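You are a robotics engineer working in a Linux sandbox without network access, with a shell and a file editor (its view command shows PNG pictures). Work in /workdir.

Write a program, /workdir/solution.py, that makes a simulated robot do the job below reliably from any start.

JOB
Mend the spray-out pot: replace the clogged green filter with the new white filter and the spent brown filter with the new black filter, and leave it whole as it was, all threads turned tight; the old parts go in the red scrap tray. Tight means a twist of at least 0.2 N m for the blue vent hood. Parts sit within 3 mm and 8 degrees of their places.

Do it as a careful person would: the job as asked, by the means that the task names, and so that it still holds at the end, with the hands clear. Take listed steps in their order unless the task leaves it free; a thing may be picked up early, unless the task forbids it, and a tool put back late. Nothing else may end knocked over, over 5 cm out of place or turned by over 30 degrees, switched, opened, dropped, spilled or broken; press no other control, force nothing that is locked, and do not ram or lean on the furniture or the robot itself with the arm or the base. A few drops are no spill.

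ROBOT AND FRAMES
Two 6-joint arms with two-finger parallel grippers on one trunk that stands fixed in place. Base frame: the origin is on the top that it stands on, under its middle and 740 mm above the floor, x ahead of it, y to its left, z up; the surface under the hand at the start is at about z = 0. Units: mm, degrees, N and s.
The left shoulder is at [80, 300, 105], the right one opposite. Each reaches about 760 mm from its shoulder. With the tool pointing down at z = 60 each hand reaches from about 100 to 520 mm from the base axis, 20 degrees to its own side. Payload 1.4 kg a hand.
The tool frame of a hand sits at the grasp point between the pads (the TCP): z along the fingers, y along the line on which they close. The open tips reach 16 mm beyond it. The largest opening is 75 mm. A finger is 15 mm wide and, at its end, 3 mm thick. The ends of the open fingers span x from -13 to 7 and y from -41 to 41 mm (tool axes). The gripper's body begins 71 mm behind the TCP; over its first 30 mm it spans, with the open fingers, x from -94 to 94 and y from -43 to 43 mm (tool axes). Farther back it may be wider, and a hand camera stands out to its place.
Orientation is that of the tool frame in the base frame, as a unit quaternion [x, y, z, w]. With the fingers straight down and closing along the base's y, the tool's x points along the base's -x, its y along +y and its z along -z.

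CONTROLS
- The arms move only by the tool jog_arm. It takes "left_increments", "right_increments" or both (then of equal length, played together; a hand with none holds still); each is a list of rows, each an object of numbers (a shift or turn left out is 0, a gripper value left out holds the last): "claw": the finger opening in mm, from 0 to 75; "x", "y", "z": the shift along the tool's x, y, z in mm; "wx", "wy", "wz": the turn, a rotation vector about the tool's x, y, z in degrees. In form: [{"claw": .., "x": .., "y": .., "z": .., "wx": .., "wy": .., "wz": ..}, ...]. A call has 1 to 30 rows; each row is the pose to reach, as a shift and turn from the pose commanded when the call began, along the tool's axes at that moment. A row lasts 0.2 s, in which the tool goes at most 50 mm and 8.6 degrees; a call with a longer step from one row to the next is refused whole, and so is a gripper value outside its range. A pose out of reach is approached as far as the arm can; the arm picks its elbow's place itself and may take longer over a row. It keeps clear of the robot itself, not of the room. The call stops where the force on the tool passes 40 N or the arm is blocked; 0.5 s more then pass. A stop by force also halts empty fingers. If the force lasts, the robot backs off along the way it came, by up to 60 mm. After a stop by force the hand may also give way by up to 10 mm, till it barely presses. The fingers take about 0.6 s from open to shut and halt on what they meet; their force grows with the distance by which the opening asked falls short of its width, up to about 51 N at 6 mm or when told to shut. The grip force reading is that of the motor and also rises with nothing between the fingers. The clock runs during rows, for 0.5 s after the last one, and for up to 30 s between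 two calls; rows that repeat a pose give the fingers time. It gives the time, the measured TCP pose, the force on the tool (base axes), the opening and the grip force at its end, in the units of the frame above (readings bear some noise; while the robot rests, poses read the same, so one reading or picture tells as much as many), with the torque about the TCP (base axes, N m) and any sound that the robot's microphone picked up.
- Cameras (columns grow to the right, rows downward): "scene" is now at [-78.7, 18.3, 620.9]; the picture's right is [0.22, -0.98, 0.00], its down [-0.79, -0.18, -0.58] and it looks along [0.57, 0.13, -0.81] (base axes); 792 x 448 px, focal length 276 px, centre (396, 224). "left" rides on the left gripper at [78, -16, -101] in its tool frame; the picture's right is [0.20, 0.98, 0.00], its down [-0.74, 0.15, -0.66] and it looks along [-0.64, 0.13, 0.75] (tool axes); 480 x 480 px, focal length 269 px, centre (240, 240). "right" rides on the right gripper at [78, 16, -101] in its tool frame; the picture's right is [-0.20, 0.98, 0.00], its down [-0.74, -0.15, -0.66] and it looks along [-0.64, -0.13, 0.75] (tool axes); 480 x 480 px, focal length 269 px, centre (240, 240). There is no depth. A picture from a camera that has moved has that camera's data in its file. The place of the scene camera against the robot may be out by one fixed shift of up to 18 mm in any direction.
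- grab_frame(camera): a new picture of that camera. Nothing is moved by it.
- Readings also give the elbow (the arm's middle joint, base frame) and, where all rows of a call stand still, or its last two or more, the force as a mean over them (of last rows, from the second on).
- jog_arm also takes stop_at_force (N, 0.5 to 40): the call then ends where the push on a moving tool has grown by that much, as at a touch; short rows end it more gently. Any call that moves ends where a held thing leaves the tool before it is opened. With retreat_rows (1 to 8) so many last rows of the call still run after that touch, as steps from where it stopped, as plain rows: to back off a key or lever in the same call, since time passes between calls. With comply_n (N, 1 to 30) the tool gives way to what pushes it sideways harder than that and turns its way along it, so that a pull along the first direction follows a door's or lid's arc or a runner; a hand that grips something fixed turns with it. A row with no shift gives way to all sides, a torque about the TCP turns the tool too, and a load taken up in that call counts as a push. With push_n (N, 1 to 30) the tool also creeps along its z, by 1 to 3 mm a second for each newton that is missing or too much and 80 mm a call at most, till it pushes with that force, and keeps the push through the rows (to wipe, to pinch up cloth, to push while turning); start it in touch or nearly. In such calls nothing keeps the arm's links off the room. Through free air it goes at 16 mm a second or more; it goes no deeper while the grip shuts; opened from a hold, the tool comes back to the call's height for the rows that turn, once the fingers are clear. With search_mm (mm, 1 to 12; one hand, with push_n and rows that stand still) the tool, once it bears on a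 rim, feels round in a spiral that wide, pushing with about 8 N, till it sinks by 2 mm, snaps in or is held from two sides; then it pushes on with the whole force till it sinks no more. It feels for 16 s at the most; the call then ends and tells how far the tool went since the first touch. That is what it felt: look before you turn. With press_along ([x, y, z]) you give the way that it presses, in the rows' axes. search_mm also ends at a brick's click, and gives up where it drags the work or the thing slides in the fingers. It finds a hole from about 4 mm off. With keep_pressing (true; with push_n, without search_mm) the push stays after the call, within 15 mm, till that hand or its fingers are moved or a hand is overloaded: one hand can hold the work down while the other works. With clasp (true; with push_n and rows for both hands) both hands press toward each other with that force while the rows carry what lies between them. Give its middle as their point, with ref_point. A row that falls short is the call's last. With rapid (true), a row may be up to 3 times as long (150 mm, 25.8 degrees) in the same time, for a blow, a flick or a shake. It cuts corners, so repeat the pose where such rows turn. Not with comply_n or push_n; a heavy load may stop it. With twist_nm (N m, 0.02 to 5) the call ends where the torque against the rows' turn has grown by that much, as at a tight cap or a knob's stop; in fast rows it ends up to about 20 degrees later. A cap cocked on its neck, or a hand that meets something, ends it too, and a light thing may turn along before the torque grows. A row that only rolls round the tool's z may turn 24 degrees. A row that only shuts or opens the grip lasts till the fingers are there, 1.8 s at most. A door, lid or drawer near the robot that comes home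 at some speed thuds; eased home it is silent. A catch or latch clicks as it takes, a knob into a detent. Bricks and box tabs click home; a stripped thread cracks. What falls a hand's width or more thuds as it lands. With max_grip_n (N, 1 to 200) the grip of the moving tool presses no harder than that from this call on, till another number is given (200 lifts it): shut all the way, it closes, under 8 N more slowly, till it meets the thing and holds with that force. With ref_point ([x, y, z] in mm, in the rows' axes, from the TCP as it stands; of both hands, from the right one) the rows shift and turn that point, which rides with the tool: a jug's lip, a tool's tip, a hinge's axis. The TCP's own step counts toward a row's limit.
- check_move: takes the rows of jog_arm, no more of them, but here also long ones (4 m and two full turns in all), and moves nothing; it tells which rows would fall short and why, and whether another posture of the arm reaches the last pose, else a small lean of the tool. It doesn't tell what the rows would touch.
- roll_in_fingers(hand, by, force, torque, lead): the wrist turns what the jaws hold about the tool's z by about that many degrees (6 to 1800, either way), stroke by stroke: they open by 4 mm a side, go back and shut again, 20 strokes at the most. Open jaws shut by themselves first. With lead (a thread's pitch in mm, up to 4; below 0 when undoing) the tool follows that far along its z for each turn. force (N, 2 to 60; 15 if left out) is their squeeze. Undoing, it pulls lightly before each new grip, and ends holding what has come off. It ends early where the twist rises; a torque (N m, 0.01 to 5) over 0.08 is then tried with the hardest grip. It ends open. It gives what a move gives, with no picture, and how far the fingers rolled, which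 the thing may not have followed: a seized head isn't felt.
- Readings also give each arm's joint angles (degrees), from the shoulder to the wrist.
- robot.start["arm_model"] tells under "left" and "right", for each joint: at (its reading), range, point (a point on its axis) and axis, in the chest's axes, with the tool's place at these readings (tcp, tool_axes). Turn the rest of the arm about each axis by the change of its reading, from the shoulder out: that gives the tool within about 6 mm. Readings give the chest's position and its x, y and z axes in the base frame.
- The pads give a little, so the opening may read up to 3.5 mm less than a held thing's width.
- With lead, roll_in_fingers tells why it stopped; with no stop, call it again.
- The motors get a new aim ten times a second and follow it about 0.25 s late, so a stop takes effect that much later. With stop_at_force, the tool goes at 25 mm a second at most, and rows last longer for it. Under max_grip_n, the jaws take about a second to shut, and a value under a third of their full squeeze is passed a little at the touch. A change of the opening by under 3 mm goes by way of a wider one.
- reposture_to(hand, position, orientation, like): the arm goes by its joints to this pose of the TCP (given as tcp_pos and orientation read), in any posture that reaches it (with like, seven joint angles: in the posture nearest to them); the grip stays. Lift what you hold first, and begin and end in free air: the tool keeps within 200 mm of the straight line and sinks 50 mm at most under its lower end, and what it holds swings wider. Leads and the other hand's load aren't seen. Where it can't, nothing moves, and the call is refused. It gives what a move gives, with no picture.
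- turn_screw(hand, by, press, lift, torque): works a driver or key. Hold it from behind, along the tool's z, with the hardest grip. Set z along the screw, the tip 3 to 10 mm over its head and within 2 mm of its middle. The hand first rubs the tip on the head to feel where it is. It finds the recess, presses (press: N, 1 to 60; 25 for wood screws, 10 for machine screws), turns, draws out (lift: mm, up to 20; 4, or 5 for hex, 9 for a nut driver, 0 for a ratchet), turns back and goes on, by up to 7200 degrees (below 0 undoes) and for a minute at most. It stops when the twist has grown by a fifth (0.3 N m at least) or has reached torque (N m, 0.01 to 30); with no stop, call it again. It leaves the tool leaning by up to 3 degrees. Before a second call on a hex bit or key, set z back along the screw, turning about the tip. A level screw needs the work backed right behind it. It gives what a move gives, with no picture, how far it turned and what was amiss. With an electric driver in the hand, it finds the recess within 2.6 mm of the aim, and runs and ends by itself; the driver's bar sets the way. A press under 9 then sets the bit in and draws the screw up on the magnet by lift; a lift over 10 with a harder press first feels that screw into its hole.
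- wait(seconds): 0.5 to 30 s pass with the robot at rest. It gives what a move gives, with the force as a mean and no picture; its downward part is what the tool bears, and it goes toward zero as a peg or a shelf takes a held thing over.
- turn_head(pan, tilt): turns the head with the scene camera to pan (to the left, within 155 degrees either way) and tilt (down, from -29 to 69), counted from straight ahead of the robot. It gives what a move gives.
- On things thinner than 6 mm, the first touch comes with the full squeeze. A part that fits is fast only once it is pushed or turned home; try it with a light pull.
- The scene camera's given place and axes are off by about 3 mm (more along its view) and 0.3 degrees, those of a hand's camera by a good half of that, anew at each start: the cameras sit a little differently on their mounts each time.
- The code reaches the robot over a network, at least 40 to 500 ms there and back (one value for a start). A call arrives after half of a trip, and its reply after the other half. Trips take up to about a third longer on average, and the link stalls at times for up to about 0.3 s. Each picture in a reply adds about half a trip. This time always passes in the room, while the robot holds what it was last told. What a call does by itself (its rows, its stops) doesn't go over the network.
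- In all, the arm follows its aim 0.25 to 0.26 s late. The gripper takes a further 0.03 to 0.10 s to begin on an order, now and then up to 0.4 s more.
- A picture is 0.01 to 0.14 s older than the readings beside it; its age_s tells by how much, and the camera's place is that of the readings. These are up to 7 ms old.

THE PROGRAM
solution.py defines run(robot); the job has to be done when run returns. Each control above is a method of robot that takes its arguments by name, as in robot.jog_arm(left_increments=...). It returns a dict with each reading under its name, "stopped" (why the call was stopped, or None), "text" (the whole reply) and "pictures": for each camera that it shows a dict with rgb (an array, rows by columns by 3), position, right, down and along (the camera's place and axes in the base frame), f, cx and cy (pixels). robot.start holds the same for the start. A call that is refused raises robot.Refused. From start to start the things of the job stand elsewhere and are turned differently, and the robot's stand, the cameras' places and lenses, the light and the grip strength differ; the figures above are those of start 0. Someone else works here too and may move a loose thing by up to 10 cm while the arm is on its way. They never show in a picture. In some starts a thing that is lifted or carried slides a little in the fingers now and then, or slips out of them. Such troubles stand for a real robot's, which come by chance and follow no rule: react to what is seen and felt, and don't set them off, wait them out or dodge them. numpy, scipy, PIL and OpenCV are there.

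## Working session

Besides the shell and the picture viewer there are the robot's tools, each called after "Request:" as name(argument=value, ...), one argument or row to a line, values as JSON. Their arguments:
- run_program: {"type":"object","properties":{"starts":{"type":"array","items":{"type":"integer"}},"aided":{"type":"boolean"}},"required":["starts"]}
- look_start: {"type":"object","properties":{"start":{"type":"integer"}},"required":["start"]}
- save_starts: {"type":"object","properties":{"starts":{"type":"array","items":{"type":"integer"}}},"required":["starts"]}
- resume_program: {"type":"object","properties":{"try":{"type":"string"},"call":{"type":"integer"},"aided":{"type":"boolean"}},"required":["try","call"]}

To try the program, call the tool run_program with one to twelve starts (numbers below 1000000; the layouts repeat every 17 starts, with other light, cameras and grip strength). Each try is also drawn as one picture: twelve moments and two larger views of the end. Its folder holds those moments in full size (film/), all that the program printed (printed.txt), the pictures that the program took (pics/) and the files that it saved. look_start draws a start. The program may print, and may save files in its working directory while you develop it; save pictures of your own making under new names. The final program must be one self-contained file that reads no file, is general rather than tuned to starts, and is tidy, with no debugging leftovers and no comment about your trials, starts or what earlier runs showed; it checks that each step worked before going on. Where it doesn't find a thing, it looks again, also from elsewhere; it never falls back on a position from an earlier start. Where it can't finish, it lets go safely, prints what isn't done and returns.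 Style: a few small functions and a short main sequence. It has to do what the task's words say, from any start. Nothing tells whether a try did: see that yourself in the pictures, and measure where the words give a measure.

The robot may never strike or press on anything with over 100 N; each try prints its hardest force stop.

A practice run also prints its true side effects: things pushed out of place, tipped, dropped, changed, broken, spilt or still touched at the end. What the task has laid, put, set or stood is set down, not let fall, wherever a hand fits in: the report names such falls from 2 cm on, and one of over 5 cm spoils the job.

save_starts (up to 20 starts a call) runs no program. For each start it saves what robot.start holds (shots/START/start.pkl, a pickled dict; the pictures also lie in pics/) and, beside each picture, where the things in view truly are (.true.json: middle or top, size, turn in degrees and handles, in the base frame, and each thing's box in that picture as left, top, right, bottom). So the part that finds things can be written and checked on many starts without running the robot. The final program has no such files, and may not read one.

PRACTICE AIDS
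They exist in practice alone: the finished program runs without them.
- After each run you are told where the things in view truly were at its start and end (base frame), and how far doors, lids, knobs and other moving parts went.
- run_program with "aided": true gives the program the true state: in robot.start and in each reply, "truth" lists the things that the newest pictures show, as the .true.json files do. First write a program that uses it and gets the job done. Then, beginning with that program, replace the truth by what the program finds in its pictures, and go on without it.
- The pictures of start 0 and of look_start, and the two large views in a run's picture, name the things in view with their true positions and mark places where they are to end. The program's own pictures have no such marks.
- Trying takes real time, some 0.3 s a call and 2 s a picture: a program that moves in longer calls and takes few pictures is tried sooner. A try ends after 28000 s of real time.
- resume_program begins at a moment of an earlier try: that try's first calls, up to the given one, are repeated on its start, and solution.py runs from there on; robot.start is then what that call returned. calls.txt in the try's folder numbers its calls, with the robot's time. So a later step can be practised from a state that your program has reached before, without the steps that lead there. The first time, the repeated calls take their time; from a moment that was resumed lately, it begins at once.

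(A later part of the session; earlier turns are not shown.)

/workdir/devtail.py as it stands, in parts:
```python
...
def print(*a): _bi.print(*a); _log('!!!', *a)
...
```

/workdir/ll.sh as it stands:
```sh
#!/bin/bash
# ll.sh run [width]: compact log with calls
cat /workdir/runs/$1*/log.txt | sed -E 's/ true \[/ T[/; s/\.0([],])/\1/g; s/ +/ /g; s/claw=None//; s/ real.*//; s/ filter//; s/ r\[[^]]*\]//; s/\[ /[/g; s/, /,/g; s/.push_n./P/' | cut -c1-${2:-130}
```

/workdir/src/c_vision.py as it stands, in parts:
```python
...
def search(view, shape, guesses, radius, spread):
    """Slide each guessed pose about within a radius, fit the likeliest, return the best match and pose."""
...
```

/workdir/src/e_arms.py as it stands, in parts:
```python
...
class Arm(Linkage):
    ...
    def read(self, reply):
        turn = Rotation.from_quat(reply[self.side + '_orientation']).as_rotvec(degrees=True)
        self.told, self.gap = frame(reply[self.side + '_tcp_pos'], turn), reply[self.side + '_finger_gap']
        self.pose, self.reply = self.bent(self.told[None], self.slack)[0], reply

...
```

Request:
run_program(
  starts=[2,13,16,3,4,5,6,7],
  aided=true,
)

```text
start 2: the program ran to its end; ended at 535 s after 288 calls; force stops 0; side effects: none; picture: runs/017_start2/film.png
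truly, at the start (base frame, mm): spray-out pot middle [146.0, 151.0, 71.0], turned -165.0 degrees; white filter middle [372.0, 370.0, 8.0], turned 135.0 degrees; black filter middle [259.0, 294.0, 17.0], turned 165.0 degrees; blue vent hood middle [110.0, 141.0, 121.0], turned -165.0 degrees; scrap tray top [169.0, -66.0, 4.0], turned -58.0 degrees; red bead middle [268.0, -308.0, 7.0], turned -89.0 degrees; filter board middle [204.0, 353.0, 7.0], turned -87.0 degrees; spray-out pot leaflet middle [476.0, 53.0, 133.0], turned -100.0 degrees; red scrap tray middle [169.0, -66.0, 11.0], turned -58.0 degrees
truly, at the end (base frame, mm): spray-out pot middle [153.0, 146.0, 71.0], turned -171.0 degrees; blue vent hood middle [117.0, 140.0, 121.0], turned -75.0 degrees; clogged green filter middle [150.0, -31.0, 12.0], turned -115.0 degrees; spent brown filter middle [191.0, -98.0, 12.0], turned -153.0 degrees; scrap tray top [169.0, -66.0, 4.0], turned -58.0 degrees; red bead middle [268.0, -308.0, 7.0], turned -89.0 degrees; filter board middle [204.0, 353.0, 7.0], turned -87.0 degrees; red scrap tray middle [169.0, -66.0, 11.0], turned -58.0 degrees; spray-out pot leaflet middle [476.0, 53.0, 133.0], turned -100.0 degrees
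The pot is mended.

start 13: the program ran to its end; ended at 630 s after 340 calls; force stops 0; side effects: none; picture: runs/017_start13/film.png
truly, at the start (base frame, mm): spray-out pot middle [201.0, -30.0, 71.0], turned -37.0 degrees; white filter middle [403.0, 388.0, 8.0], turned 49.0 degrees; black filter middle [153.0, 256.0, 8.0], turned -154.0 degrees; blue vent hood middle [231.0, -53.0, 121.0], turned -37.0 degrees; scrap tray top [280.0, -252.0, 4.0], turned -98.0 degrees; filter board middle [267.0, 227.0, 7.0], turned -97.0 degrees; red scrap tray middle [280.0, -252.0, 11.0], turned -98.0 degrees; red bead middle [318.0, -458.0, 7.0], turned -89.0 degrees; spray-out pot leaflet middle [508.0, 93.0, 133.0], turned -80.0 degrees
truly, at the end (base frame, mm): spray-out pot middle [202.0, -32.0, 71.0], turned -37.0 degrees; white filter middle [231.0, -54.0, 114.0], turned -41.0 degrees; black filter middle [232.0, -55.0, 130.0], turned 119.0 degrees; blue vent hood middle [232.0, -54.0, 121.0], turned 90.0 degrees; clogged green filter middle [273.0, -292.0, 12.0], turned -25.0 degrees; spent brown filter middle [289.0, -218.0, 12.0], turned -59.0 degrees; scrap tray top [280.0, -252.0, 4.0], turned -98.0 degrees; red scrap tray middle [280.0, -252.0, 11.0], turned -98.0 degrees; filter board middle [267.0, 227.0, 7.0], turned -97.0 degrees; red bead middle [318.0, -458.0, 7.0], turned -89.0 degrees; spray-out pot leaflet middle [508.0, 93.0, 133.0], turned -80.0 degrees; brass key peg middle [-42.0, -118.0, 11.0], turned -89.0 degrees
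there is no room for a hand with the black filter
The pot is mended.

start 16: the program ran to its end; ended at 682 s after 437 calls; force stops 0; side effects: none; picture: runs/017_start16/film.png
truly, at the start (base frame, mm): spray-out pot middle [248.0, -90.0, 71.0], turned -68.0 degrees; white filter middle [168.0, 70.0, 17.0], turned 128.0 degrees; black filter middle [127.0, 208.0, 13.0], turned -162.0 degrees; blue vent hood middle [262.0, -125.0, 121.0], turned -68.0 degrees; scrap tray top [413.0, -321.0, 4.0], turned -81.0 degrees; red scrap tray middle [413.0, -321.0, 11.0], turned -81.0 degrees; red bead middle [619.0, -382.0, 7.0], turned -44.0 degrees; spray-out pot leaflet middle [439.0, 78.0, 133.0], turned -39.0 degrees; filter board middle [103.0, 110.0, 7.0], turned -48.0 degrees
truly, at the end (base frame, mm): spray-out pot middle [248.0, -90.0, 71.0], turned -69.0 degrees; white filter middle [262.0, -124.0, 114.0], turned 124.0 degrees; black filter middle [263.0, -124.0, 130.0], turned 84.0 degrees; blue vent hood middle [262.0, -124.0, 121.0], turned 66.0 degrees; clogged green filter middle [408.0, -284.0, 12.0], turned -168.0 degrees; spent brown filter middle [419.0, -354.0, 12.0], turned -150.0 degrees; scrap tray top [413.0, -321.0, 4.0], turned -81.0 degrees; red scrap tray middle [413.0, -321.0, 11.0], turned -81.0 degrees; spray-out pot leaflet middle [453.0, 98.0, 133.0], turned -44.0 degrees; filter board middle [103.0, 110.0, 7.0], turned -48.0 degrees; red bead middle [619.0, -382.0, 7.0], turned -44.0 degrees
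there is no room for a hand with the black filter
The pot is mended.

start 3: the program ran to its end; ended at 492 s after 299 calls; force stops 0; side effects: none; picture: runs/017_start3/film.png
truly, at the start (base frame, mm): spray-out pot middle [192.0, -27.0, 71.0], turned -117.0 degrees; white filter middle [302.0, 336.0, 15.0], turned 109.0 degrees; black filter middle [337.0, 82.0, 8.0], turned 98.0 degrees; blue vent hood middle [175.0, -61.0, 121.0], turned -117.0 degrees; scrap tray top [236.0, -279.0, 4.0], turned -119.0 degrees; filter board middle [343.0, 243.0, 7.0], turned -110.0 degrees; red scrap tray middle [236.0, -279.0, 11.0], turned -119.0 degrees; red bead middle [318.0, -458.0, 7.0], turned -89.0 degrees; spray-out pot leaflet middle [540.0, -119.0, 133.0], turned -88.0 degrees
truly, at the end (base frame, mm): spray-out pot middle [192.0, -30.0, 71.0], turned -114.0 degrees; blue vent hood middle [177.0, -64.0, 121.0], turned 4.0 degrees; clogged green filter middle [218.0, -315.0, 12.0], turned -124.0 degrees; spent brown filter middle [254.0, -247.0, 12.0], turned -136.0 degrees; scrap tray top [236.0, -279.0, 4.0], turned -119.0 degrees; red scrap tray middle [236.0, -279.0, 11.0], turned -119.0 degrees; filter board middle [343.0, 243.0, 7.0], turned -110.0 degrees; red bead middle [318.0, -458.0, 7.0], turned -89.0 degrees; spray-out pot leaflet middle [540.0, -119.0, 133.0], turned -88.0 degrees; brass key peg middle [-42.0, -118.0, 11.0], turned -89.0 degrees
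The pot is mended.

start 4: the program ran to its end; ended at 732 s after 468 calls; force stops 0; side effects: none; picture: runs/017_start4/film.png
truly, at the start (base frame, mm): spray-out pot middle [338.0, -11.0, 71.0], turned -93.0 degrees; white filter middle [220.0, -6.0, 8.0], turned 33.0 degrees; black filter middle [272.0, 343.0, 8.0], turned 1.0 degrees; blue vent hood middle [337.0, -48.0, 121.0], turned -93.0 degrees; scrap tray top [289.0, -247.0, 4.0], turned -86.0 degrees; red scrap tray middle [289.0, -247.0, 11.0], turned -86.0 degrees; filter board middle [301.0, 190.0, 7.0], turned -91.0 degrees; spray-out pot leaflet middle [582.0, -57.0, 133.0], turned -89.0 degrees
truly, at the end (base frame, mm): spray-out pot middle [316.0, -20.0, 71.0], turned -51.0 degrees; white filter middle [339.0, -49.0, 114.0], turned 179.0 degrees; black filter middle [340.0, -49.0, 130.0], turned -57.0 degrees; blue vent hood middle [340.0, -49.0, 121.0], turned -40.0 degrees; clogged green filter middle [287.0, -205.0, 12.0], turned -82.0 degrees; spent brown filter middle [295.0, -288.0, 12.0], turned -173.0 degrees; scrap tray top [289.0, -247.0, 4.0], turned -86.0 degrees; red scrap tray middle [289.0, -247.0, 11.0], turned -86.0 degrees; filter board middle [301.0, 190.0, 7.0], turned -91.0 degrees; red bead middle [318.0, -508.0, 7.0], turned -89.0 degrees; brass key peg middle [-42.0, -168.0, 11.0], turned -89.0 degrees; spray-out pot leaflet middle [582.0, -57.0, 133.0], turned -89.0 degrees
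the hood does not run down its thread
The pot is mended.

start 5: the program ran to its end; ended at 537 s after 323 calls; force stops 0; side effects: none; picture: runs/017_start5/film.png
truly, at the start (base frame, mm): spray-out pot middle [368.0, -50.0, 71.0], turned -86.0 degrees; white filter middle [180.0, 22.0, 8.0], turned 131.0 degrees; black filter middle [382.0, 321.0, 8.0], turned 94.0 degrees; blue vent hood middle [371.0, -87.0, 121.0], turned -86.0 degrees; scrap tray top [249.0, -275.0, 4.0], turned -84.0 degrees; red scrap tray middle [249.0, -275.0, 11.0], turned -84.0 degrees; red bead middle [318.0, -458.0, 7.0], turned -89.0 degrees; filter board middle [215.0, 265.0, 7.0], turned -78.0 degrees; spray-out pot leaflet middle [574.0, 14.0, 133.0], turned -88.0 degrees
truly, at the end (base frame, mm): spray-out pot middle [369.0, -50.0, 71.0], turned -85.0 degrees; white filter middle [371.0, -87.0, 114.0], turned 96.0 degrees; black filter middle [373.0, -87.0, 130.0], turned -7.0 degrees; blue vent hood middle [372.0, -87.0, 121.0], turned 44.0 degrees; clogged green filter middle [247.0, -237.0, 12.0], turned -73.0 degrees; spent brown filter middle [255.0, -317.0, 12.0], turned -154.0 degrees; scrap tray top [249.0, -275.0, 4.0], turned -84.0 degrees; red scrap tray middle [249.0, -275.0, 11.0], turned -84.0 degrees; filter board middle [215.0, 265.0, 7.0], turned -78.0 degrees; red bead middle [318.0, -458.0, 7.0], turned -89.0 degrees; spray-out pot leaflet middle [574.0, 14.0, 133.0], turned -88.0 degrees
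there is no room for a hand with the black filter
The pot is mended.

start 6: the program ran to its end; ended at 976 s after 649 calls; force stops 0; side effects: none; picture: runs/017_start6/film.png
truly, at the start (base frame, mm): spray-out pot middle [202.0, -85.0, 71.0], turned -80.0 degrees; white filter middle [199.0, 104.0, 13.0], turned -82.0 degrees; black filter middle [340.0, 14.0, 8.0], turned 60.0 degrees; blue vent hood middle [208.0, -122.0, 121.0], turned -80.0 degrees; scrap tray top [266.0, -305.0, 4.0], turned -60.0 degrees; red scrap tray middle [266.0, -305.0, 11.0], turned -60.0 degrees; filter board middle [233.0, 200.0, 7.0], turned -102.0 degrees; spray-out pot leaflet middle [521.0, -38.0, 133.0], turned -86.0 degrees
truly, at the end (base frame, mm): spray-out pot middle [187.0, -107.0, 71.0], turned -60.0 degrees; blue vent hood middle [205.0, -139.0, 121.0], turned 107.0 degrees; clogged green filter middle [246.0, -276.0, 12.0], turned -148.0 degrees; spent brown filter middle [288.0, -340.0, 12.0], turned -120.0 degrees; scrap tray top [266.0, -305.0, 4.0], turned -60.0 degrees; red scrap tray middle [266.0, -305.0, 11.0], turned -60.0 degrees; filter board middle [233.0, 200.0, 7.0], turned -102.0 degrees; red bead middle [268.0, -508.0, 7.0], turned -89.0 degrees; spray-out pot leaflet middle [521.0, -38.0, 133.0], turned -86.0 degrees; brass key peg middle [-92.0, -168.0, 11.0], turned -89.0 degrees
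the white filter does not go onto the pot
the white filter does not go onto the pot
the hood does not go onto the pot
the hood does not run down its thread
The pot is mended.

start 7: the program ran to its end; ended at 497 s after 296 calls; force stops 0; side effects: none; picture: runs/017_start7/film.png
truly, at the start (base frame, mm): spray-out pot middle [241.0, 29.0, 71.0], turned -87.0 degrees; white filter middle [274.0, 327.0, 14.0], turned -180.0 degrees; black filter middle [375.0, 272.0, 8.0], turned -38.0 degrees; blue vent hood middle [243.0, -8.0, 121.0], turned -87.0 degrees; scrap tray top [277.0, -256.0, 4.0], turned -101.0 degrees; red scrap tray middle [277.0, -256.0, 11.0], turned -101.0 degrees; filter board middle [241.0, 226.0, 7.0], turned -84.0 degrees; spray-out pot leaflet middle [562.0, 36.0, 133.0], turned -92.0 degrees
truly, at the end (base frame, mm): spray-out pot middle [243.0, 25.0, 71.0], turned -81.0 degrees; white filter middle [250.0, -12.0, 114.0], turned 108.0 degrees; black filter middle [249.0, -12.0, 130.0], turned -91.0 degrees; blue vent hood middle [249.0, -12.0, 121.0], turned 22.0 degrees; clogged green filter middle [268.0, -293.0, 12.0], turned -108.0 degrees; spent brown filter middle [285.0, -223.0, 12.0], turned -110.0 degrees; scrap tray top [277.0, -256.0, 4.0], turned -101.0 degrees; red scrap tray middle [277.0, -256.0, 11.0], turned -101.0 degrees; filter board middle [241.0, 226.0, 7.0], turned -84.0 degrees; red bead middle [318.0, -458.0, 7.0], turned -89.0 degrees; spray-out pot leaflet middle [562.0, 36.0, 133.0], turned -92.0 degrees; brass key peg middle [-42.0, -118.0, 11.0], turned -89.0 degrees
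The pot is mended.
```

```bash
cd /workdir; ./ll.sh 017_start4 170 | awk '/== screw_on/{n++} n==1' | grep -v "^ held" | sed -n '8,110p' | sed -E 's/ F\[.*T\[([^]]*)\] g/ T[\1] g/' | cut -c1-135
```

```text
 #186 t300 r n4  p[101.4 -106.9 64.5] e[-1.6 -0.6 1.3] T[-0.02,0.04,-0.01] g75.1 
 v52 #187 hood m=0.67 [99.5 -104. 0.5] t[-1.3 -0.9] h126 T[88,-102,23] yaw 152.0 tilt 0
 #188 t302 r n2  p[104. -105.4 39.6] e[1.7 -0.5 -1.4] T[-0.04,-0.01,-0.03] g75.1 
 v53 #189 hood m=0.63 [99.6 -103.2 0.2] t[-1.2 -0.8] h126 T[88,-102,23] yaw 152.0 tilt 0
 #190 t304 r n2 claw=0 {'max_grip_n': 35} p[103.4 -104.7 39. ] e[-0.6 0.7 -0.6] T[-0.02,-0.01,0] g56.5 
 #191 t306 r n9  p[103.4 -103.8 104.2] e[-0. 0.9 -1. ] T[0.08,0,0.01] g56.5 
== put_down ['pot'] #191
 #193 t311 r n19  p[321.6 -34.5 206.8] e[-1.8 1.6 2.6] T[0.03,0.02,0.03] g56.5 
 approach right lean 24 heading 46 rel 0 to [322.3 -32.7 101.7]
 v54 #194 held hood m=0.71 [322.4 -29.3 168. ] t[1.8 4.6] h64 T[312,-28,190] yaw 46.0 tilt 5
 v54 #194 pot m=0.45 [351.6 -53.2 104.3] t[0.1 4.8] h-90 T[337,-14,71] yaw -89.0 tilt 0
 slack right [0. 0.2 -0.5 -2.6 1.9 -1.7] pot [357.4 -51.2 104.9] t[0.1 3.8] h-89
 #196 t314 r n2  p[358.5 -54.2 205.8] e[1.6 -0.5 0.2] T[0.02,0,-0.03] g56.5 
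 approach right lean 24 heading 40 rel 0 to [357.3 -51.2 102.9]
 v55 #197 held hood m=0.72 [360.4 -50.4 167.2] t[0.4 3.3] h58 T[346,-50,189] yaw 39.0 tilt 5
 v55 #197 pot m=0.51 [357.2 -49.4 106.9] t[-0.8 0.4] h-92 T[337,-14,71] yaw -89.0 tilt 0
 slack right [0. 0.3 -0.6 -2.7 1.8 -1.8] pot [357.9 -48.5 106.7] t[-0.6 0.3] h-92
== put_on_post ['hood'] #198
 #199 t315 r n1  p[353.5 -51.6 197.1] e[-0.7 -0.5 -1.1] T[0,0.1,0.01] g56.5 
 v56 #200 held hood m=0.72 [356.7 -49.2 158.6] t[-1.2 0.7] h58 T[342,-49,180] yaw 39.0 tilt 3
 v56 #200 pot m=0.46 [358.2 -48. 106.2] t[-0. -1.1] h-84 T[337,-14,71] yaw -89.0 tilt 0
 #201 t317 r n1  p[353. -51.2 186.8] e[-0.1 0. 0.3] T[-0.03,0.08,0.02] g56.5 
 v57 #202 held hood m=0.69 [357.3 -48.1 148.1] t[0. -0.6] h14 T[342,-49,169] yaw 38.0 tilt 1
 v57 #202 pot m=0.52 [358.1 -48.3 106.7] t[0.9 -1.7] h-83 T[337,-14,71] yaw -89.0 tilt 0
 #203 t318 r n1  p[351.9 -52.5 181.3] e[-0. 0.2 -1. ] T[0.01,0.06,-0.05] g56.5 
 #204 t323 r n22  {P: 4} p[351.9 -52.3 177.9] e[-0. 0.2 -3.4] T[-0.06,0.11,0.02] g56.5 
 #205 t324 r n2  p[353.2 -52.2 195.4] e[1.7 0.8 -2.8] T[0.04,-0.05,-0.01] g56.5 
 v58 #206 held hood m=0.71 [358.4 -48.2 157.2] t[0.9 -1.9] h58 T[342,-49,179] yaw 39.0 tilt 1
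 v58 #206 pot m=0.52 [359. -48.6 106.8] t[1.2 -2. ] h-82 T[337,-14,71] yaw -89.0 tilt 0
 #207 t325 r n1  p[351.8 -54.9 186.2] e[-0.5 -1.3 -0.7] T[-0.04,0.01,-0.03] g56.5 
 v59 #208 held hood m=0.69 [356.4 -51.2 147.9] t[0.6 -1.1] h58 T[340,-51,169] yaw 39.0 tilt 0
 v59 #208 pot m=0.48 [359.1 -49.6 107.4] t[0.9 -1.3] h-84 T[337,-14,71] yaw -89.0 tilt 0
 #209 t327 r n1  p[352.8 -53.6 182.7] e[-0.7 0.4 -0. ] T[-0.04,0.03,0.03] g56.5 
 #210 t332 r n22  {P: 4} p[353.2 -54. 146.2] e[0.4 -0.3 -36.5] T[-0.14,0.05,-0.06] g56.5 
 #211 t332 r n2 claw=75 p[354.9 -52.6 150.4] e[1.7 1.4 0.2] T[0.01,-0.01,0] g74.5 
 #212 t334 r n7  p[355.1 -52.7 204.8] e[0.2 -0.1 -0.4] T[0.02,-0.05,-0.02] g74.5 
 v60 #213 hood m=0.69 [358.5 -49. 106.6] t[-0. 0.8] h13 T[341,-50,128] yaw 39.0 tilt 2
 v60 #213 hood m=0.69 [358.5 -49. 106.6] t[-0. 0.8] h13 T[341,-50,128] yaw 39.0 tilt 2
 v60 #213 pot m=0.44 [358.6 -49. 109. ] t[-0.2 0.5] h-87 T[337,-14,71] yaw -89.0 tilt 0
 #215 t336 r n1 claw=75 p[356.4 -50.9 209.3] e[0.4 0.5 0.2] T[0,-0.06,0] g74.5 
 approach right lean 24 heading 40 rel 0 to [358.5 -49. 106.6]
 v61 #216 hood m=0.68 [358.8 -49.5 106. ] t[-0.4 0.8] h13 T[341,-50,128] yaw 39.0 tilt 2
 v61 #216 pot m=0.46 [358.8 -49.4 108.7] t[-0.3 0.5] h-87 T[337,-14,71] yaw -89.0 tilt 0
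 slack right [-0. 0.4 -0.6 -2.9 1.8 -1.9] pot [359.5 -49. 108.3] t[-0.2 0.4] h-87
 #218 t339 r n4  p[355. -52.3 164.8] e[-2.2 -1.1 -1.4] T[-0.02,0.07,0.02] g74.5 
 v62 #219 hood m=0.71 [357.5 -49.4 106.2] t[-0. 0.4] h13 T[341,-50,128] yaw 39.0 tilt 2
 v62 #219 pot m=0.47 [357.5 -49.4 106.8] t[0.5 -1.1] h-86 T[337,-14,71] yaw -89.0 tilt 0
 #220 t340 r n2  p[355. -51.5 147.3] e[0.2 0.4 0.6] T[-0.04,0.06,-0.01] g74.5 
 v63 #221 hood m=0.71 [356.4 -48.7 105.9] t[0. 0.6] h13 T[341,-50,128] yaw 39.0 tilt 2
 v63 #221 pot m=0.38 [356.4 -48.7 110.9] t[0. 0.6] h-86 T[337,-14,71] yaw -89.0 tilt 0
 #222 t342 r n1  p[354.3 -52. 145.6] e[0.5 -0.8 -0.8] T[0.02,0.06,-0.01] g74.5 
 v64 #223 hood m=0.70 [357. -48.4 106.4] t[0.1 0.7] h13 T[341,-50,128] yaw 39.0 tilt 2
 #224 t344 r n8  p[355.3 -47.2 148.6] e[1.8 0.9 1.7] T[0.05,0.01,0.04] g74.5 
 v65 #225 hood m=0.67 [358.3 -47.7 106. ] t[-0. -0.2] h13 T[341,-50,128] yaw 39.0 tilt 2
 #226 t348 r n16  p[357.4 -51.7 146.9] e[-0.4 -0.1 0.5] T[-0.01,-0.03,-0.03] g74.5 
 v66 #227 hood m=0.74 [357. -51.6 104.9] t[-1. 1.1] h13 T[341,-50,128] yaw 39.0 tilt 2
 #228 t349 r n1  p[357.3 -54.6 145.1] e[-0.2 0.2 -0.4] T[0,-0.02,-0.03] g74.5 
 v67 #229 hood m=0.75 [357. -52.1 104.2] t[-1.2 1.3] h13 T[341,-50,128] yaw 39.0 tilt 2
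 #230 t351 r n2 claw=0 {'max_grip_n': 35} p[356.7 -54.4 145.2] e[-0.5 0.2 0.1] T[-0.01,0,-0.01] g56.3 
 #231 t353 r n5  {P: 13} p[355.4 -55.6 143.4] e[-1.4 -1.2 -1.8] T[-0.2,-0.74,-0.04] g56.3 
 #232 t358 r n23  {P: 13,'twist_nm': 0.35} p[351.4 -48.2 141.7] e[-3. -0.5 -4.1] T[0.8,-0.19,0.07] g56.3 
 #233 t359 r n2 claw=75 p[353.5 -47.7 137.9] e[2.1 0.6 -7.8] T[0.02,0.07,0.03] g75.1 
 #234 t363 r n16  p[360. -53.8 145.7] e[2.5 1.3 0.9] T[-0.04,-0.05,-0.07] g75.1 
 #235 t364 r n1  p[357.5 -55.6 144.5] e[-0.1 -0.4 -0.3] T[-0.03,-0.05,-0.02] g75.1 
 v68 #236 hood m=0.72 [354.6 -52. 103. ] t[-0.4 -1. ] h13 T[338,-51,127] yaw -52.0 tilt 0
 #237 t365 r n1  p[352.6 -55.3 142.6] e[-0.9 0.4 -0.9] T[0,0.06,-0.01] g75.1 
 v69 #238 hood m=0.75 [353.1 -50.9 103.7] t[-0.3 -1.1] h13 T[338,-51,127] yaw -52.0 tilt 0
 #239 t367 r n2 claw=0 {'max_grip_n': 35} p[352.6 -55.2 141.9] e[-0. 0.1 -0.7] T[0.16,-0.25,-0.06] g57.1 
 #240 t369 r n5  {P: 13} p[352. -55. 140.3] e[-0.6 0.2 -1.6] T[-0.08,0.41,0.06] g57.1 
 #241 t378 r n23  {P: 13,'twist_nm': 0.35} p[349.7 -47.9 139.4] e[0.9 -0.8 -5.7] T[0.6,0.07,0.07] g57.1 
 #242 t379 r n2 claw=75 p[349.6 -47.3 135.5] e[-0.2 0.6 -7.9] T[-0.02,0,0.01] g75.1 
 #243 t383 r n16  p[352.7 -54.2 143.7] e[0.7 0.4 -0.5] T[-0.04,-0.05,-0.03] g75.1 
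 #244 t383 r n1  p[350.8 -55.1 143.8] e[-1.2 -0.5 -0.4] T[0.01,0.03,-0.06] g75.1 
 v70 #245 hood m=0.76 [353.7 -51.1 102.9] t[-0.2 -1.1] h13 T[338,-51,126] yaw -142.0 tilt 0
 #246 t385 r n2 claw=0 {'max_grip_n': 35} p[352.2 -55.3 143. ] e[1.4 -0.2 -0.8] T[-0.15,0.39,0.07] g56.3 
 #247 t387 r n5  {P: 13} p[352. -54.4 141. ] e[-0.2 0.9 -2. ] T[-0.04,0.51,0.08] g56.3 
 #248 t388 r n23  {P: 13,'twist_nm': 0.35} p[352.2 -54.9 142.1] e[2.7 -7.5 -2.3] T[-0.21,0.25,0.07] g56.3 stopped in row 3 (right hand)
 STOP stopped in row 3 (right hand): the torque grew by the amount asked; the commanded pose is now the measured one stopped in row 3 (
 #249 t389 r n2 claw=75 p[353.9 -54.9 142. ] e[1.7 0.1 -0.1] T[0.01,-0.01,0.04] g75.1 
 #250 t390 r n1  p[351.5 -55.6 143.5] e[-1.1 -0.8 0.1] T[-0.01,-0.08,-0.07] g75.1 
 #251 t390 r n1  p[351.6 -53.4 142.3] e[-1. 1.4 -1.1] T[0,0.07,0] g75.1 
 v71 #252 hood m=0.74 [353.3 -50.8 103.1] t[-0.2 -1. ] h11 T[338,-51,126] yaw -144.0 tilt 0
 #253 t392 r n2 claw=0 {'max_grip_n': 35} p[352. -53.7 142.3] e[0.4 -0.3 -0. ] T[0,0.24,0.06] g56.3 
 #254 t394 r n5  {P: 13} p[352. -53.1 140.5] e[0. 0.6 -1.7] T[-0.08,0.33,-0.03] g56.3 
 #255 t395 r n23  {P: 13,'twist_nm': 0.35} p[353.9 -54.3 141.5] e[4.8 -7.2 -3.1] T[0.26,-0.46,-0.08] g56.3 stopped in row 3 (right hand
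 STOP stopped in row 3 (right hand): the torque grew by the amount asked; the commanded pose is now the measured one stopped in row 3 (
 #256 t396 r n2 claw=75 p[354.1 -54. 140.9] e[0.2 0.3 -0.6] T[-0.01,-0.02,0] g75.1 
 #257 t398 r n8  p[347.7 -52.5 142.3] e[-1.8 0.7 -1.3] T[-0.02,0.04,0.02] g75.1 
 v72 #258 hood m=0.72 [354.6 -48.9 104.4] t[0.8 -1.5] h9 T[338,-51,126] yaw -146.0 tilt 0
 v72 #258 pot m=0.54 [354.5 -48.8 108.2] t[1. -1.7] h-93 T[338,-14,71] yaw -89.0 tilt 0
 #259 t401 r n9  p[349.6 -52. 210.1] e[1.8 0.5 1.9] T[0.04,-0.01,-0.01] g75.1 
== take_off_hood [] #259
== unscrew [] #259
 #261 t402 r n1 claw=75 p[350.5 -51.1 206.1] e[-0.7 0.3 -0.9] T[0.02,-0.05,0.02] g75.1 
 approach right lean 20 heading 40 rel 0 to [354.6 -48.9 104.4]
 v73 #262 hood m=0.68 [357. -48.9 103.4] t[0.4 -1.5] h8 T[338,-51,126] yaw -146.0 tilt 0
 v73 #262 pot m=0.55 [356.9 -48.9 106.8] t[0.6 -1.4] h-93 T[338,-14,71] yaw -89.0 tilt 0
 slack right [-0. 0.4 -0.5 -2.7 1.7 -2. ] pot [355.8 -49.4 106.7] t[0.6 -1.3] h-93
 #264 t405 r n4  p[349.4 -52.5 162.9] e[-2.8 -0.7 -1. ] T[-0.03,0.02,0.01] g75.1 
 v74 #265 hood m=0.68 [354.9 -50.4 103.1] t[0.5 -1.4] h8 T[338,-51,126] yaw -146.0 tilt 0
 v74 #265 pot m=0.52 [354.8 -50.3 106.9] t[0.7 -1.6] h-93 T[338,-14,71] yaw -89.0 tilt 0
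 #266 t406 r n2  p[352.4 -52.4 143.4] e[0.7 0.2 -0.3] T[-0.02,0.08,-0.07] g75.1 
 v75 #267 hood m=0.72 [355.2 -51.4 103. ] t[0.5 -1.5] h8 T[338,-51,126] yaw -146.0 tilt 0
```

```bash
cd /workdir; cat > t_tw.py <<'E'
import re,sys,glob
for f in sorted(sum([glob.glob(f'runs/{a}*/log.txt') for a in sys.argv[1:]],[])):
    L=open(f).read().split('\n'); out=[]; last=None; tot=0; pend=None; pot=[]; on=False
    for l in L:
        if l.startswith('== put_on_post') and 'hood' in l: tot=0; last=None; out.append('\n    ')
        m=re.search(r' (hood|pot) m=.*true \[([^\]]*)\] yaw (\S+) tilt (\S+)',l)
        if m and m[1]=='pot':
            y=round(float(m[3]))
            if not pot or pot[-1]!=y: pot.append(y)
        if m and m[1]=='hood' and 'held' not in l:
            y=float(m[3]); z=float(m[2].split(',')[2])
            if pend is not None and last is not None:
                d=(last-y+90)%360-90; tot+=d; out.append(f'{tot:.0f}{pend}'); pend=None
            last=y
        if 'twist_nm' in l:
            s=re.search(r'stopped in row (\d+)',l); T=re.search(r'T\[([^\]]*)\]',l)[1].split(',')[2]
            pend=f'(r{s[1]}{T})' if s else ''
        if l.startswith('!!!'): out.append('!')
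    print(f.split('/')[1],'pot',pot,' '.join(out))
E
python t_tw.py 014_start14 016_start11 016_start16 017
```

```text
014_start14 pot [-53, -44] 
     89 178 268 357 446 535 625 709(r23 -0.01) 721(r4 -0.05) !
016_start11 pot [-143, -139, -135] 
     88 177 266 356 443 532 621 709 720(r4 -0.03) 719(r3 -0.27) !
016_start16 pot [-68, -67] ! ! ! 
     90 179 268 356 445 533 622 709 720(r4 -0.13) 720(r2 -0.06) !
017_start13 pot [-37] ! 
     88 178 267 356 445 534 623 711 720(r4 -0.15) 721(r3 -0.09) !
017_start16 pot [-68, -67, -69] ! 
     90 179 268 357 447 536 624 711 721(r4 0.01) 721(r3 -0.17) !
017_start2 pot [-165, -161, -159, -171] 
     88 177 266 356 445 535 625 706(r22 0.05) 732(r9 -0.05) !
017_start3 pot [-117, -114] 
     88 177 266 355 444 533 622 709 720(r4 -0.02) 719(r3 -0.28) !
017_start4 pot [-93, -89, -50, -51] 
     91 181 183(r3 0.07) 185(r3 -0.08) ! 
     89 178 268 356 445 533 622 708 722(r5 0.02) 722(r2 -0.01) !
017_start5 pot [-86, -85] ! 
     89 178 267 356 445 535 623 711 716(r3 -0.27) 719(r3 -0.31) !
017_start6 pot [-80, -60] ! ! 
     ! 
     92 95(r3 -0.11) 98(r3 -0.05) ! 
     89 179 267 356 445 533 622 709 721(r5 -0.13) 721(r3 -0.11) !
017_start7 pot [-87, -81] 
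     89 179 268 358 446 536 624 711 720(r4 -0.05) 718(r3 -0.29) !
```

```bash
cd /workdir; ./ll.sh 017_start6 190 | awk '/== put_on_post/{n++} n==1' | grep -v "^ held" | sed -E 's/ F\[.*T\[([^]]*)\] g.*//; s/ tones.*//' | cut -c1-125 | head -64; grep slack runs/017_start6/log.txt | cut -c1-60 | head -8
```

```text
== put_on_post ['white'] #155
 #156 t260 r n1  p[209.2 -144.8 179.9] e[-1.7 -1.5 1.1]
 v45 #157 held white m=0.62 [208.6 -144.8 158.6] t[-0.2 1.1] h62 T[205,-140,166] yaw -79.0 tilt 1
 v45 #157 pot m=0.55 [210.3 -143.1 104.1] t[-0.2 0.5] h-58 T[187,-107,71] yaw -60.0 tilt 0
 #158 t261 r n2  p[210.1 -143.4 166.6] e[-0.9 -0.5 -0.7]
 v46 #159 held white m=0.60 [209.7 -142.5 145.1] t[0.3 0.5] h62 T[206,-138,152] yaw -79.0 tilt 1
 v46 #159 pot m=0.55 [210.2 -142.9 104.8] t[-0.3 0.4] h-58 T[187,-107,71] yaw -60.0 tilt 0
 #160 t262 r n1  p[210.8 -143.6 164.1] e[-0. -0.2 0.8]
 #161 t267 r n21  {P: 4} p[210.3 -144.7 138.5] e[-0.5 -1.1 -25.6]
 #162 t269 r n4  p[212.6 -141. 179.5] e[1.7 2.4 0.1]
 v47 #163 held white m=0.61 [212.2 -141.1 158.9] t[-0.5 -0.5] h61 T[209,-136,166] yaw -79.0 tilt 1
 v47 #163 pot m=0.55 [210.1 -143.1 104.3] t[-0.1 0.4] h-58 T[187,-107,71] yaw -60.0 tilt 0
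 #164 t270 r n2  p[209.8 -145.5 166.7] e[-1.3 -2.5 -0.2]
 v48 #165 held white m=0.58 [209.6 -144.4 145. ] t[0.3 1.2] h61 T[206,-140,153] yaw -79.0 tilt 2
 v48 #165 pot m=0.56 [210.5 -143.5 104.8] t[-0. 0.4] h-59 T[187,-107,71] yaw -60.0 tilt 0
 #166 t271 r n1  p[210.2 -143.3 164.8] e[-0.5 1.2 1.2]
 #167 t276 r n21  {P: 4} p[209.7 -144.6 138.4] e[-0.5 -1.3 -26.4]
 #168 t278 r n4  p[214. -139.9 179.8] e[2. 2.4 0.3]
 v49 #169 held white m=0.62 [213.7 -139.8 159.1] t[-0.4 -0.2] h62 T[210,-134,166] yaw -79.0 tilt 1
 v49 #169 pot m=0.56 [210.2 -143.4 104.7] t[-0.5 0.6] h-59 T[187,-107,71] yaw -60.0 tilt 0
 #170 t279 r n2  p[211.7 -141.8 166.9] e[-0.8 -1. -0.5]
 v50 #171 held white m=0.60 [211.3 -141.5 145.3] t[-0.9 0.8] h61 T[208,-136,153] yaw -79.0 tilt 2
 v50 #171 pot m=0.54 [210.3 -143.2 104.6] t[-0.2 0.5] h-59 T[187,-107,71] yaw -60.0 tilt 0
 #172 t280 r n1  p[212.1 -141.2 163.5] e[0.1 0.1 0.3]
 #173 t285 r n21  {P: 4} p[209.5 -144.1 144.6] e[-2.6 -2.9 -18.8]
 #174 t286 r n3  p[212.4 -142.6 180.1] e[2.6 3. 0.9]
 v51 #175 held white m=0.62 [212.1 -142.9 159.8] t[-0.8 0.2] h61 T[208,-137,166] yaw -80.0 tilt 2
 v51 #175 pot m=0.55 [210.8 -143.8 104.8] t[-0.3 0.6] h-59 T[187,-107,71] yaw -60.0 tilt 0
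 #176 t288 r n2  p[210.3 -146.6 166.7] e[-0.2 -1. -0.4]
 v52 #177 held white m=0.61 [209.7 -146.3 145.6] t[-0.7 1. ] h61 T[206,-141,153] yaw -79.0 tilt 2
 v52 #177 pot m=0.55 [210.3 -143.5 104.9] t[-0.2 0.4] h-59 T[187,-107,71] yaw -60.0 tilt 0
 #178 t290 r n1  p[209.7 -145.9 163.3] e[-0. 0.1 0.3]
 #179 t294 r n21  {P: 4} p[209.8 -146. 133. ] e[0.1 -0.1 -30.3]
 #180 t296 r n4  p[209.4 -141.4 178.4] e[0.5 1.2 -0.5]
 v53 #181 held white m=0.65 [209.2 -141. 157.8] t[0. 0.1] h62 T[206,-136,164] yaw -79.0 tilt 1
 v53 #181 pot m=0.54 [210.1 -143.2 105. ] t[-0.2 0.4] h-59 T[187,-107,71] yaw -60.0 tilt 0
 #182 t297 r n1  p[208.6 -143.7 168.8] e[0.1 -1.6 1.1]
 v54 #183 held white m=0.62 [208.1 -142.9 147.6] t[-0.1 0.8] h61 T[204,-137,155] yaw -79.0 tilt 1
 v54 #183 pot m=0.54 [210.7 -143.7 104.9] t[-0.3 0.5] h-59 T[187,-107,71] yaw -60.0 tilt 0
 #184 t298 r n1  p[208.1 -142. 163.6] e[-1. 1. 0.5]
 #185 t303 r n21  {P: 4} p[208.5 -143.9 136. ] e[0.4 -1.8 -27.6]
 #186 t305 r n4  p[214.4 -143.5 178.1] e[0.8 1.9 -0.9]
 v55 #187 held white m=0.62 [214.5 -143.1 157.7] t[0.2 -0.5] h61 T[210,-137,164] yaw -80.0 tilt 0
 v55 #187 pot m=0.54 [210.8 -143.5 104.9] t[-0.4 0.6] h-59 T[187,-107,71] yaw -60.0 tilt 0
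 #188 t306 r n1  p[213.1 -145.2 168.5] e[-0.7 -0.5 1.3]
 v56 #189 held white m=0.61 [212.4 -144.8 147.3] t[-0.6 1.4] h61 T[209,-139,155] yaw -79.0 tilt 2
 v56 #189 pot m=0.55 [210.5 -143.6 104.8] t[-0.1 0.4] h-59 T[187,-107,71] yaw -60.0 tilt 0
 #190 t308 r n1  p[212.8 -144.5 162.1] e[-0.5 0.7 -1. ]
 #191 t312 r n21  {P: 4} p[210.5 -146.3 141.3] e[-2.3 -1.7 -20.8]
!!! the white does not go onto the pot
== free_hands [] #191
 #192 t314 r n6  p[211.9 -144.2 188.1] e[1.4 2. 0.2]
== put_down ['free spot'] #193
 #195 t318 r n11  p[199.9 56.5 82.2] e[-0. -2.9 -1. ]
 approach right lean 20 heading 39 rel -30 to [200. 60. 0.]
 v58 #196 held white m=0.72 [199.3 55.8 61.4] t[-2.5 2.6] h39 T[195,60,66] yaw -102.0 tilt 5
 #198 t320 r n3  p[200.4 60.1 50. ] e[0.7 0.3 -0.8]
 #199 t326 r n27  {P: 4} p[200.9 60.8 23.8] e[0.5 0.8 -26.2]
 #200 t327 r n2 claw=64 p[201.2 62. 25.2] e[0.3 1.2 -2.6]
 #201 t329 r n8  p[200.6 61.3 81.4] e[-0.6 -0.8 -1.4]
 v59 #202 white m=0.62 [202.3 63.3 3.1] t[1.6 0.1] h38 T[198,65,8] yaw -103.0 tilt 0
== bring ['white','pot'] #202
== pick_up ['white'] #202
 #204 t331 r n2 claw=64 p[201.2 62.4 87.3] e[0.5 0.9 2.2]
    slack right [-0.  -0.   0.1 -0.2  2.4 -0.8] pot [ 210.4 
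    slack right [ 0.  -0.1  0.2 -0.7  2.6 -1.1] pot [ 209.7 
    slack right [-0.  -0.1  0.2 -0.5  2.7 -1. ] pot [ 209.9 
    slack right [ 0.  -0.1  0.1 -0.5  2.8 -1.1] pot [ 210.  
    slack right [ 0.  -0.2  0.2 -0.5  2.8 -1.1] pot [ 210.  
    slack right [ 0.  -0.1  0.1 -0.6  2.6 -1.4] pot [ 210.3 
    slack right [-0.  -0.1  0.1 -0.5  2.5 -1.5] pot [ 211.1 
    slack right [ 0.  -0.1  0.1 -0.5  2.6 -1.5] pot [ 212.  
```

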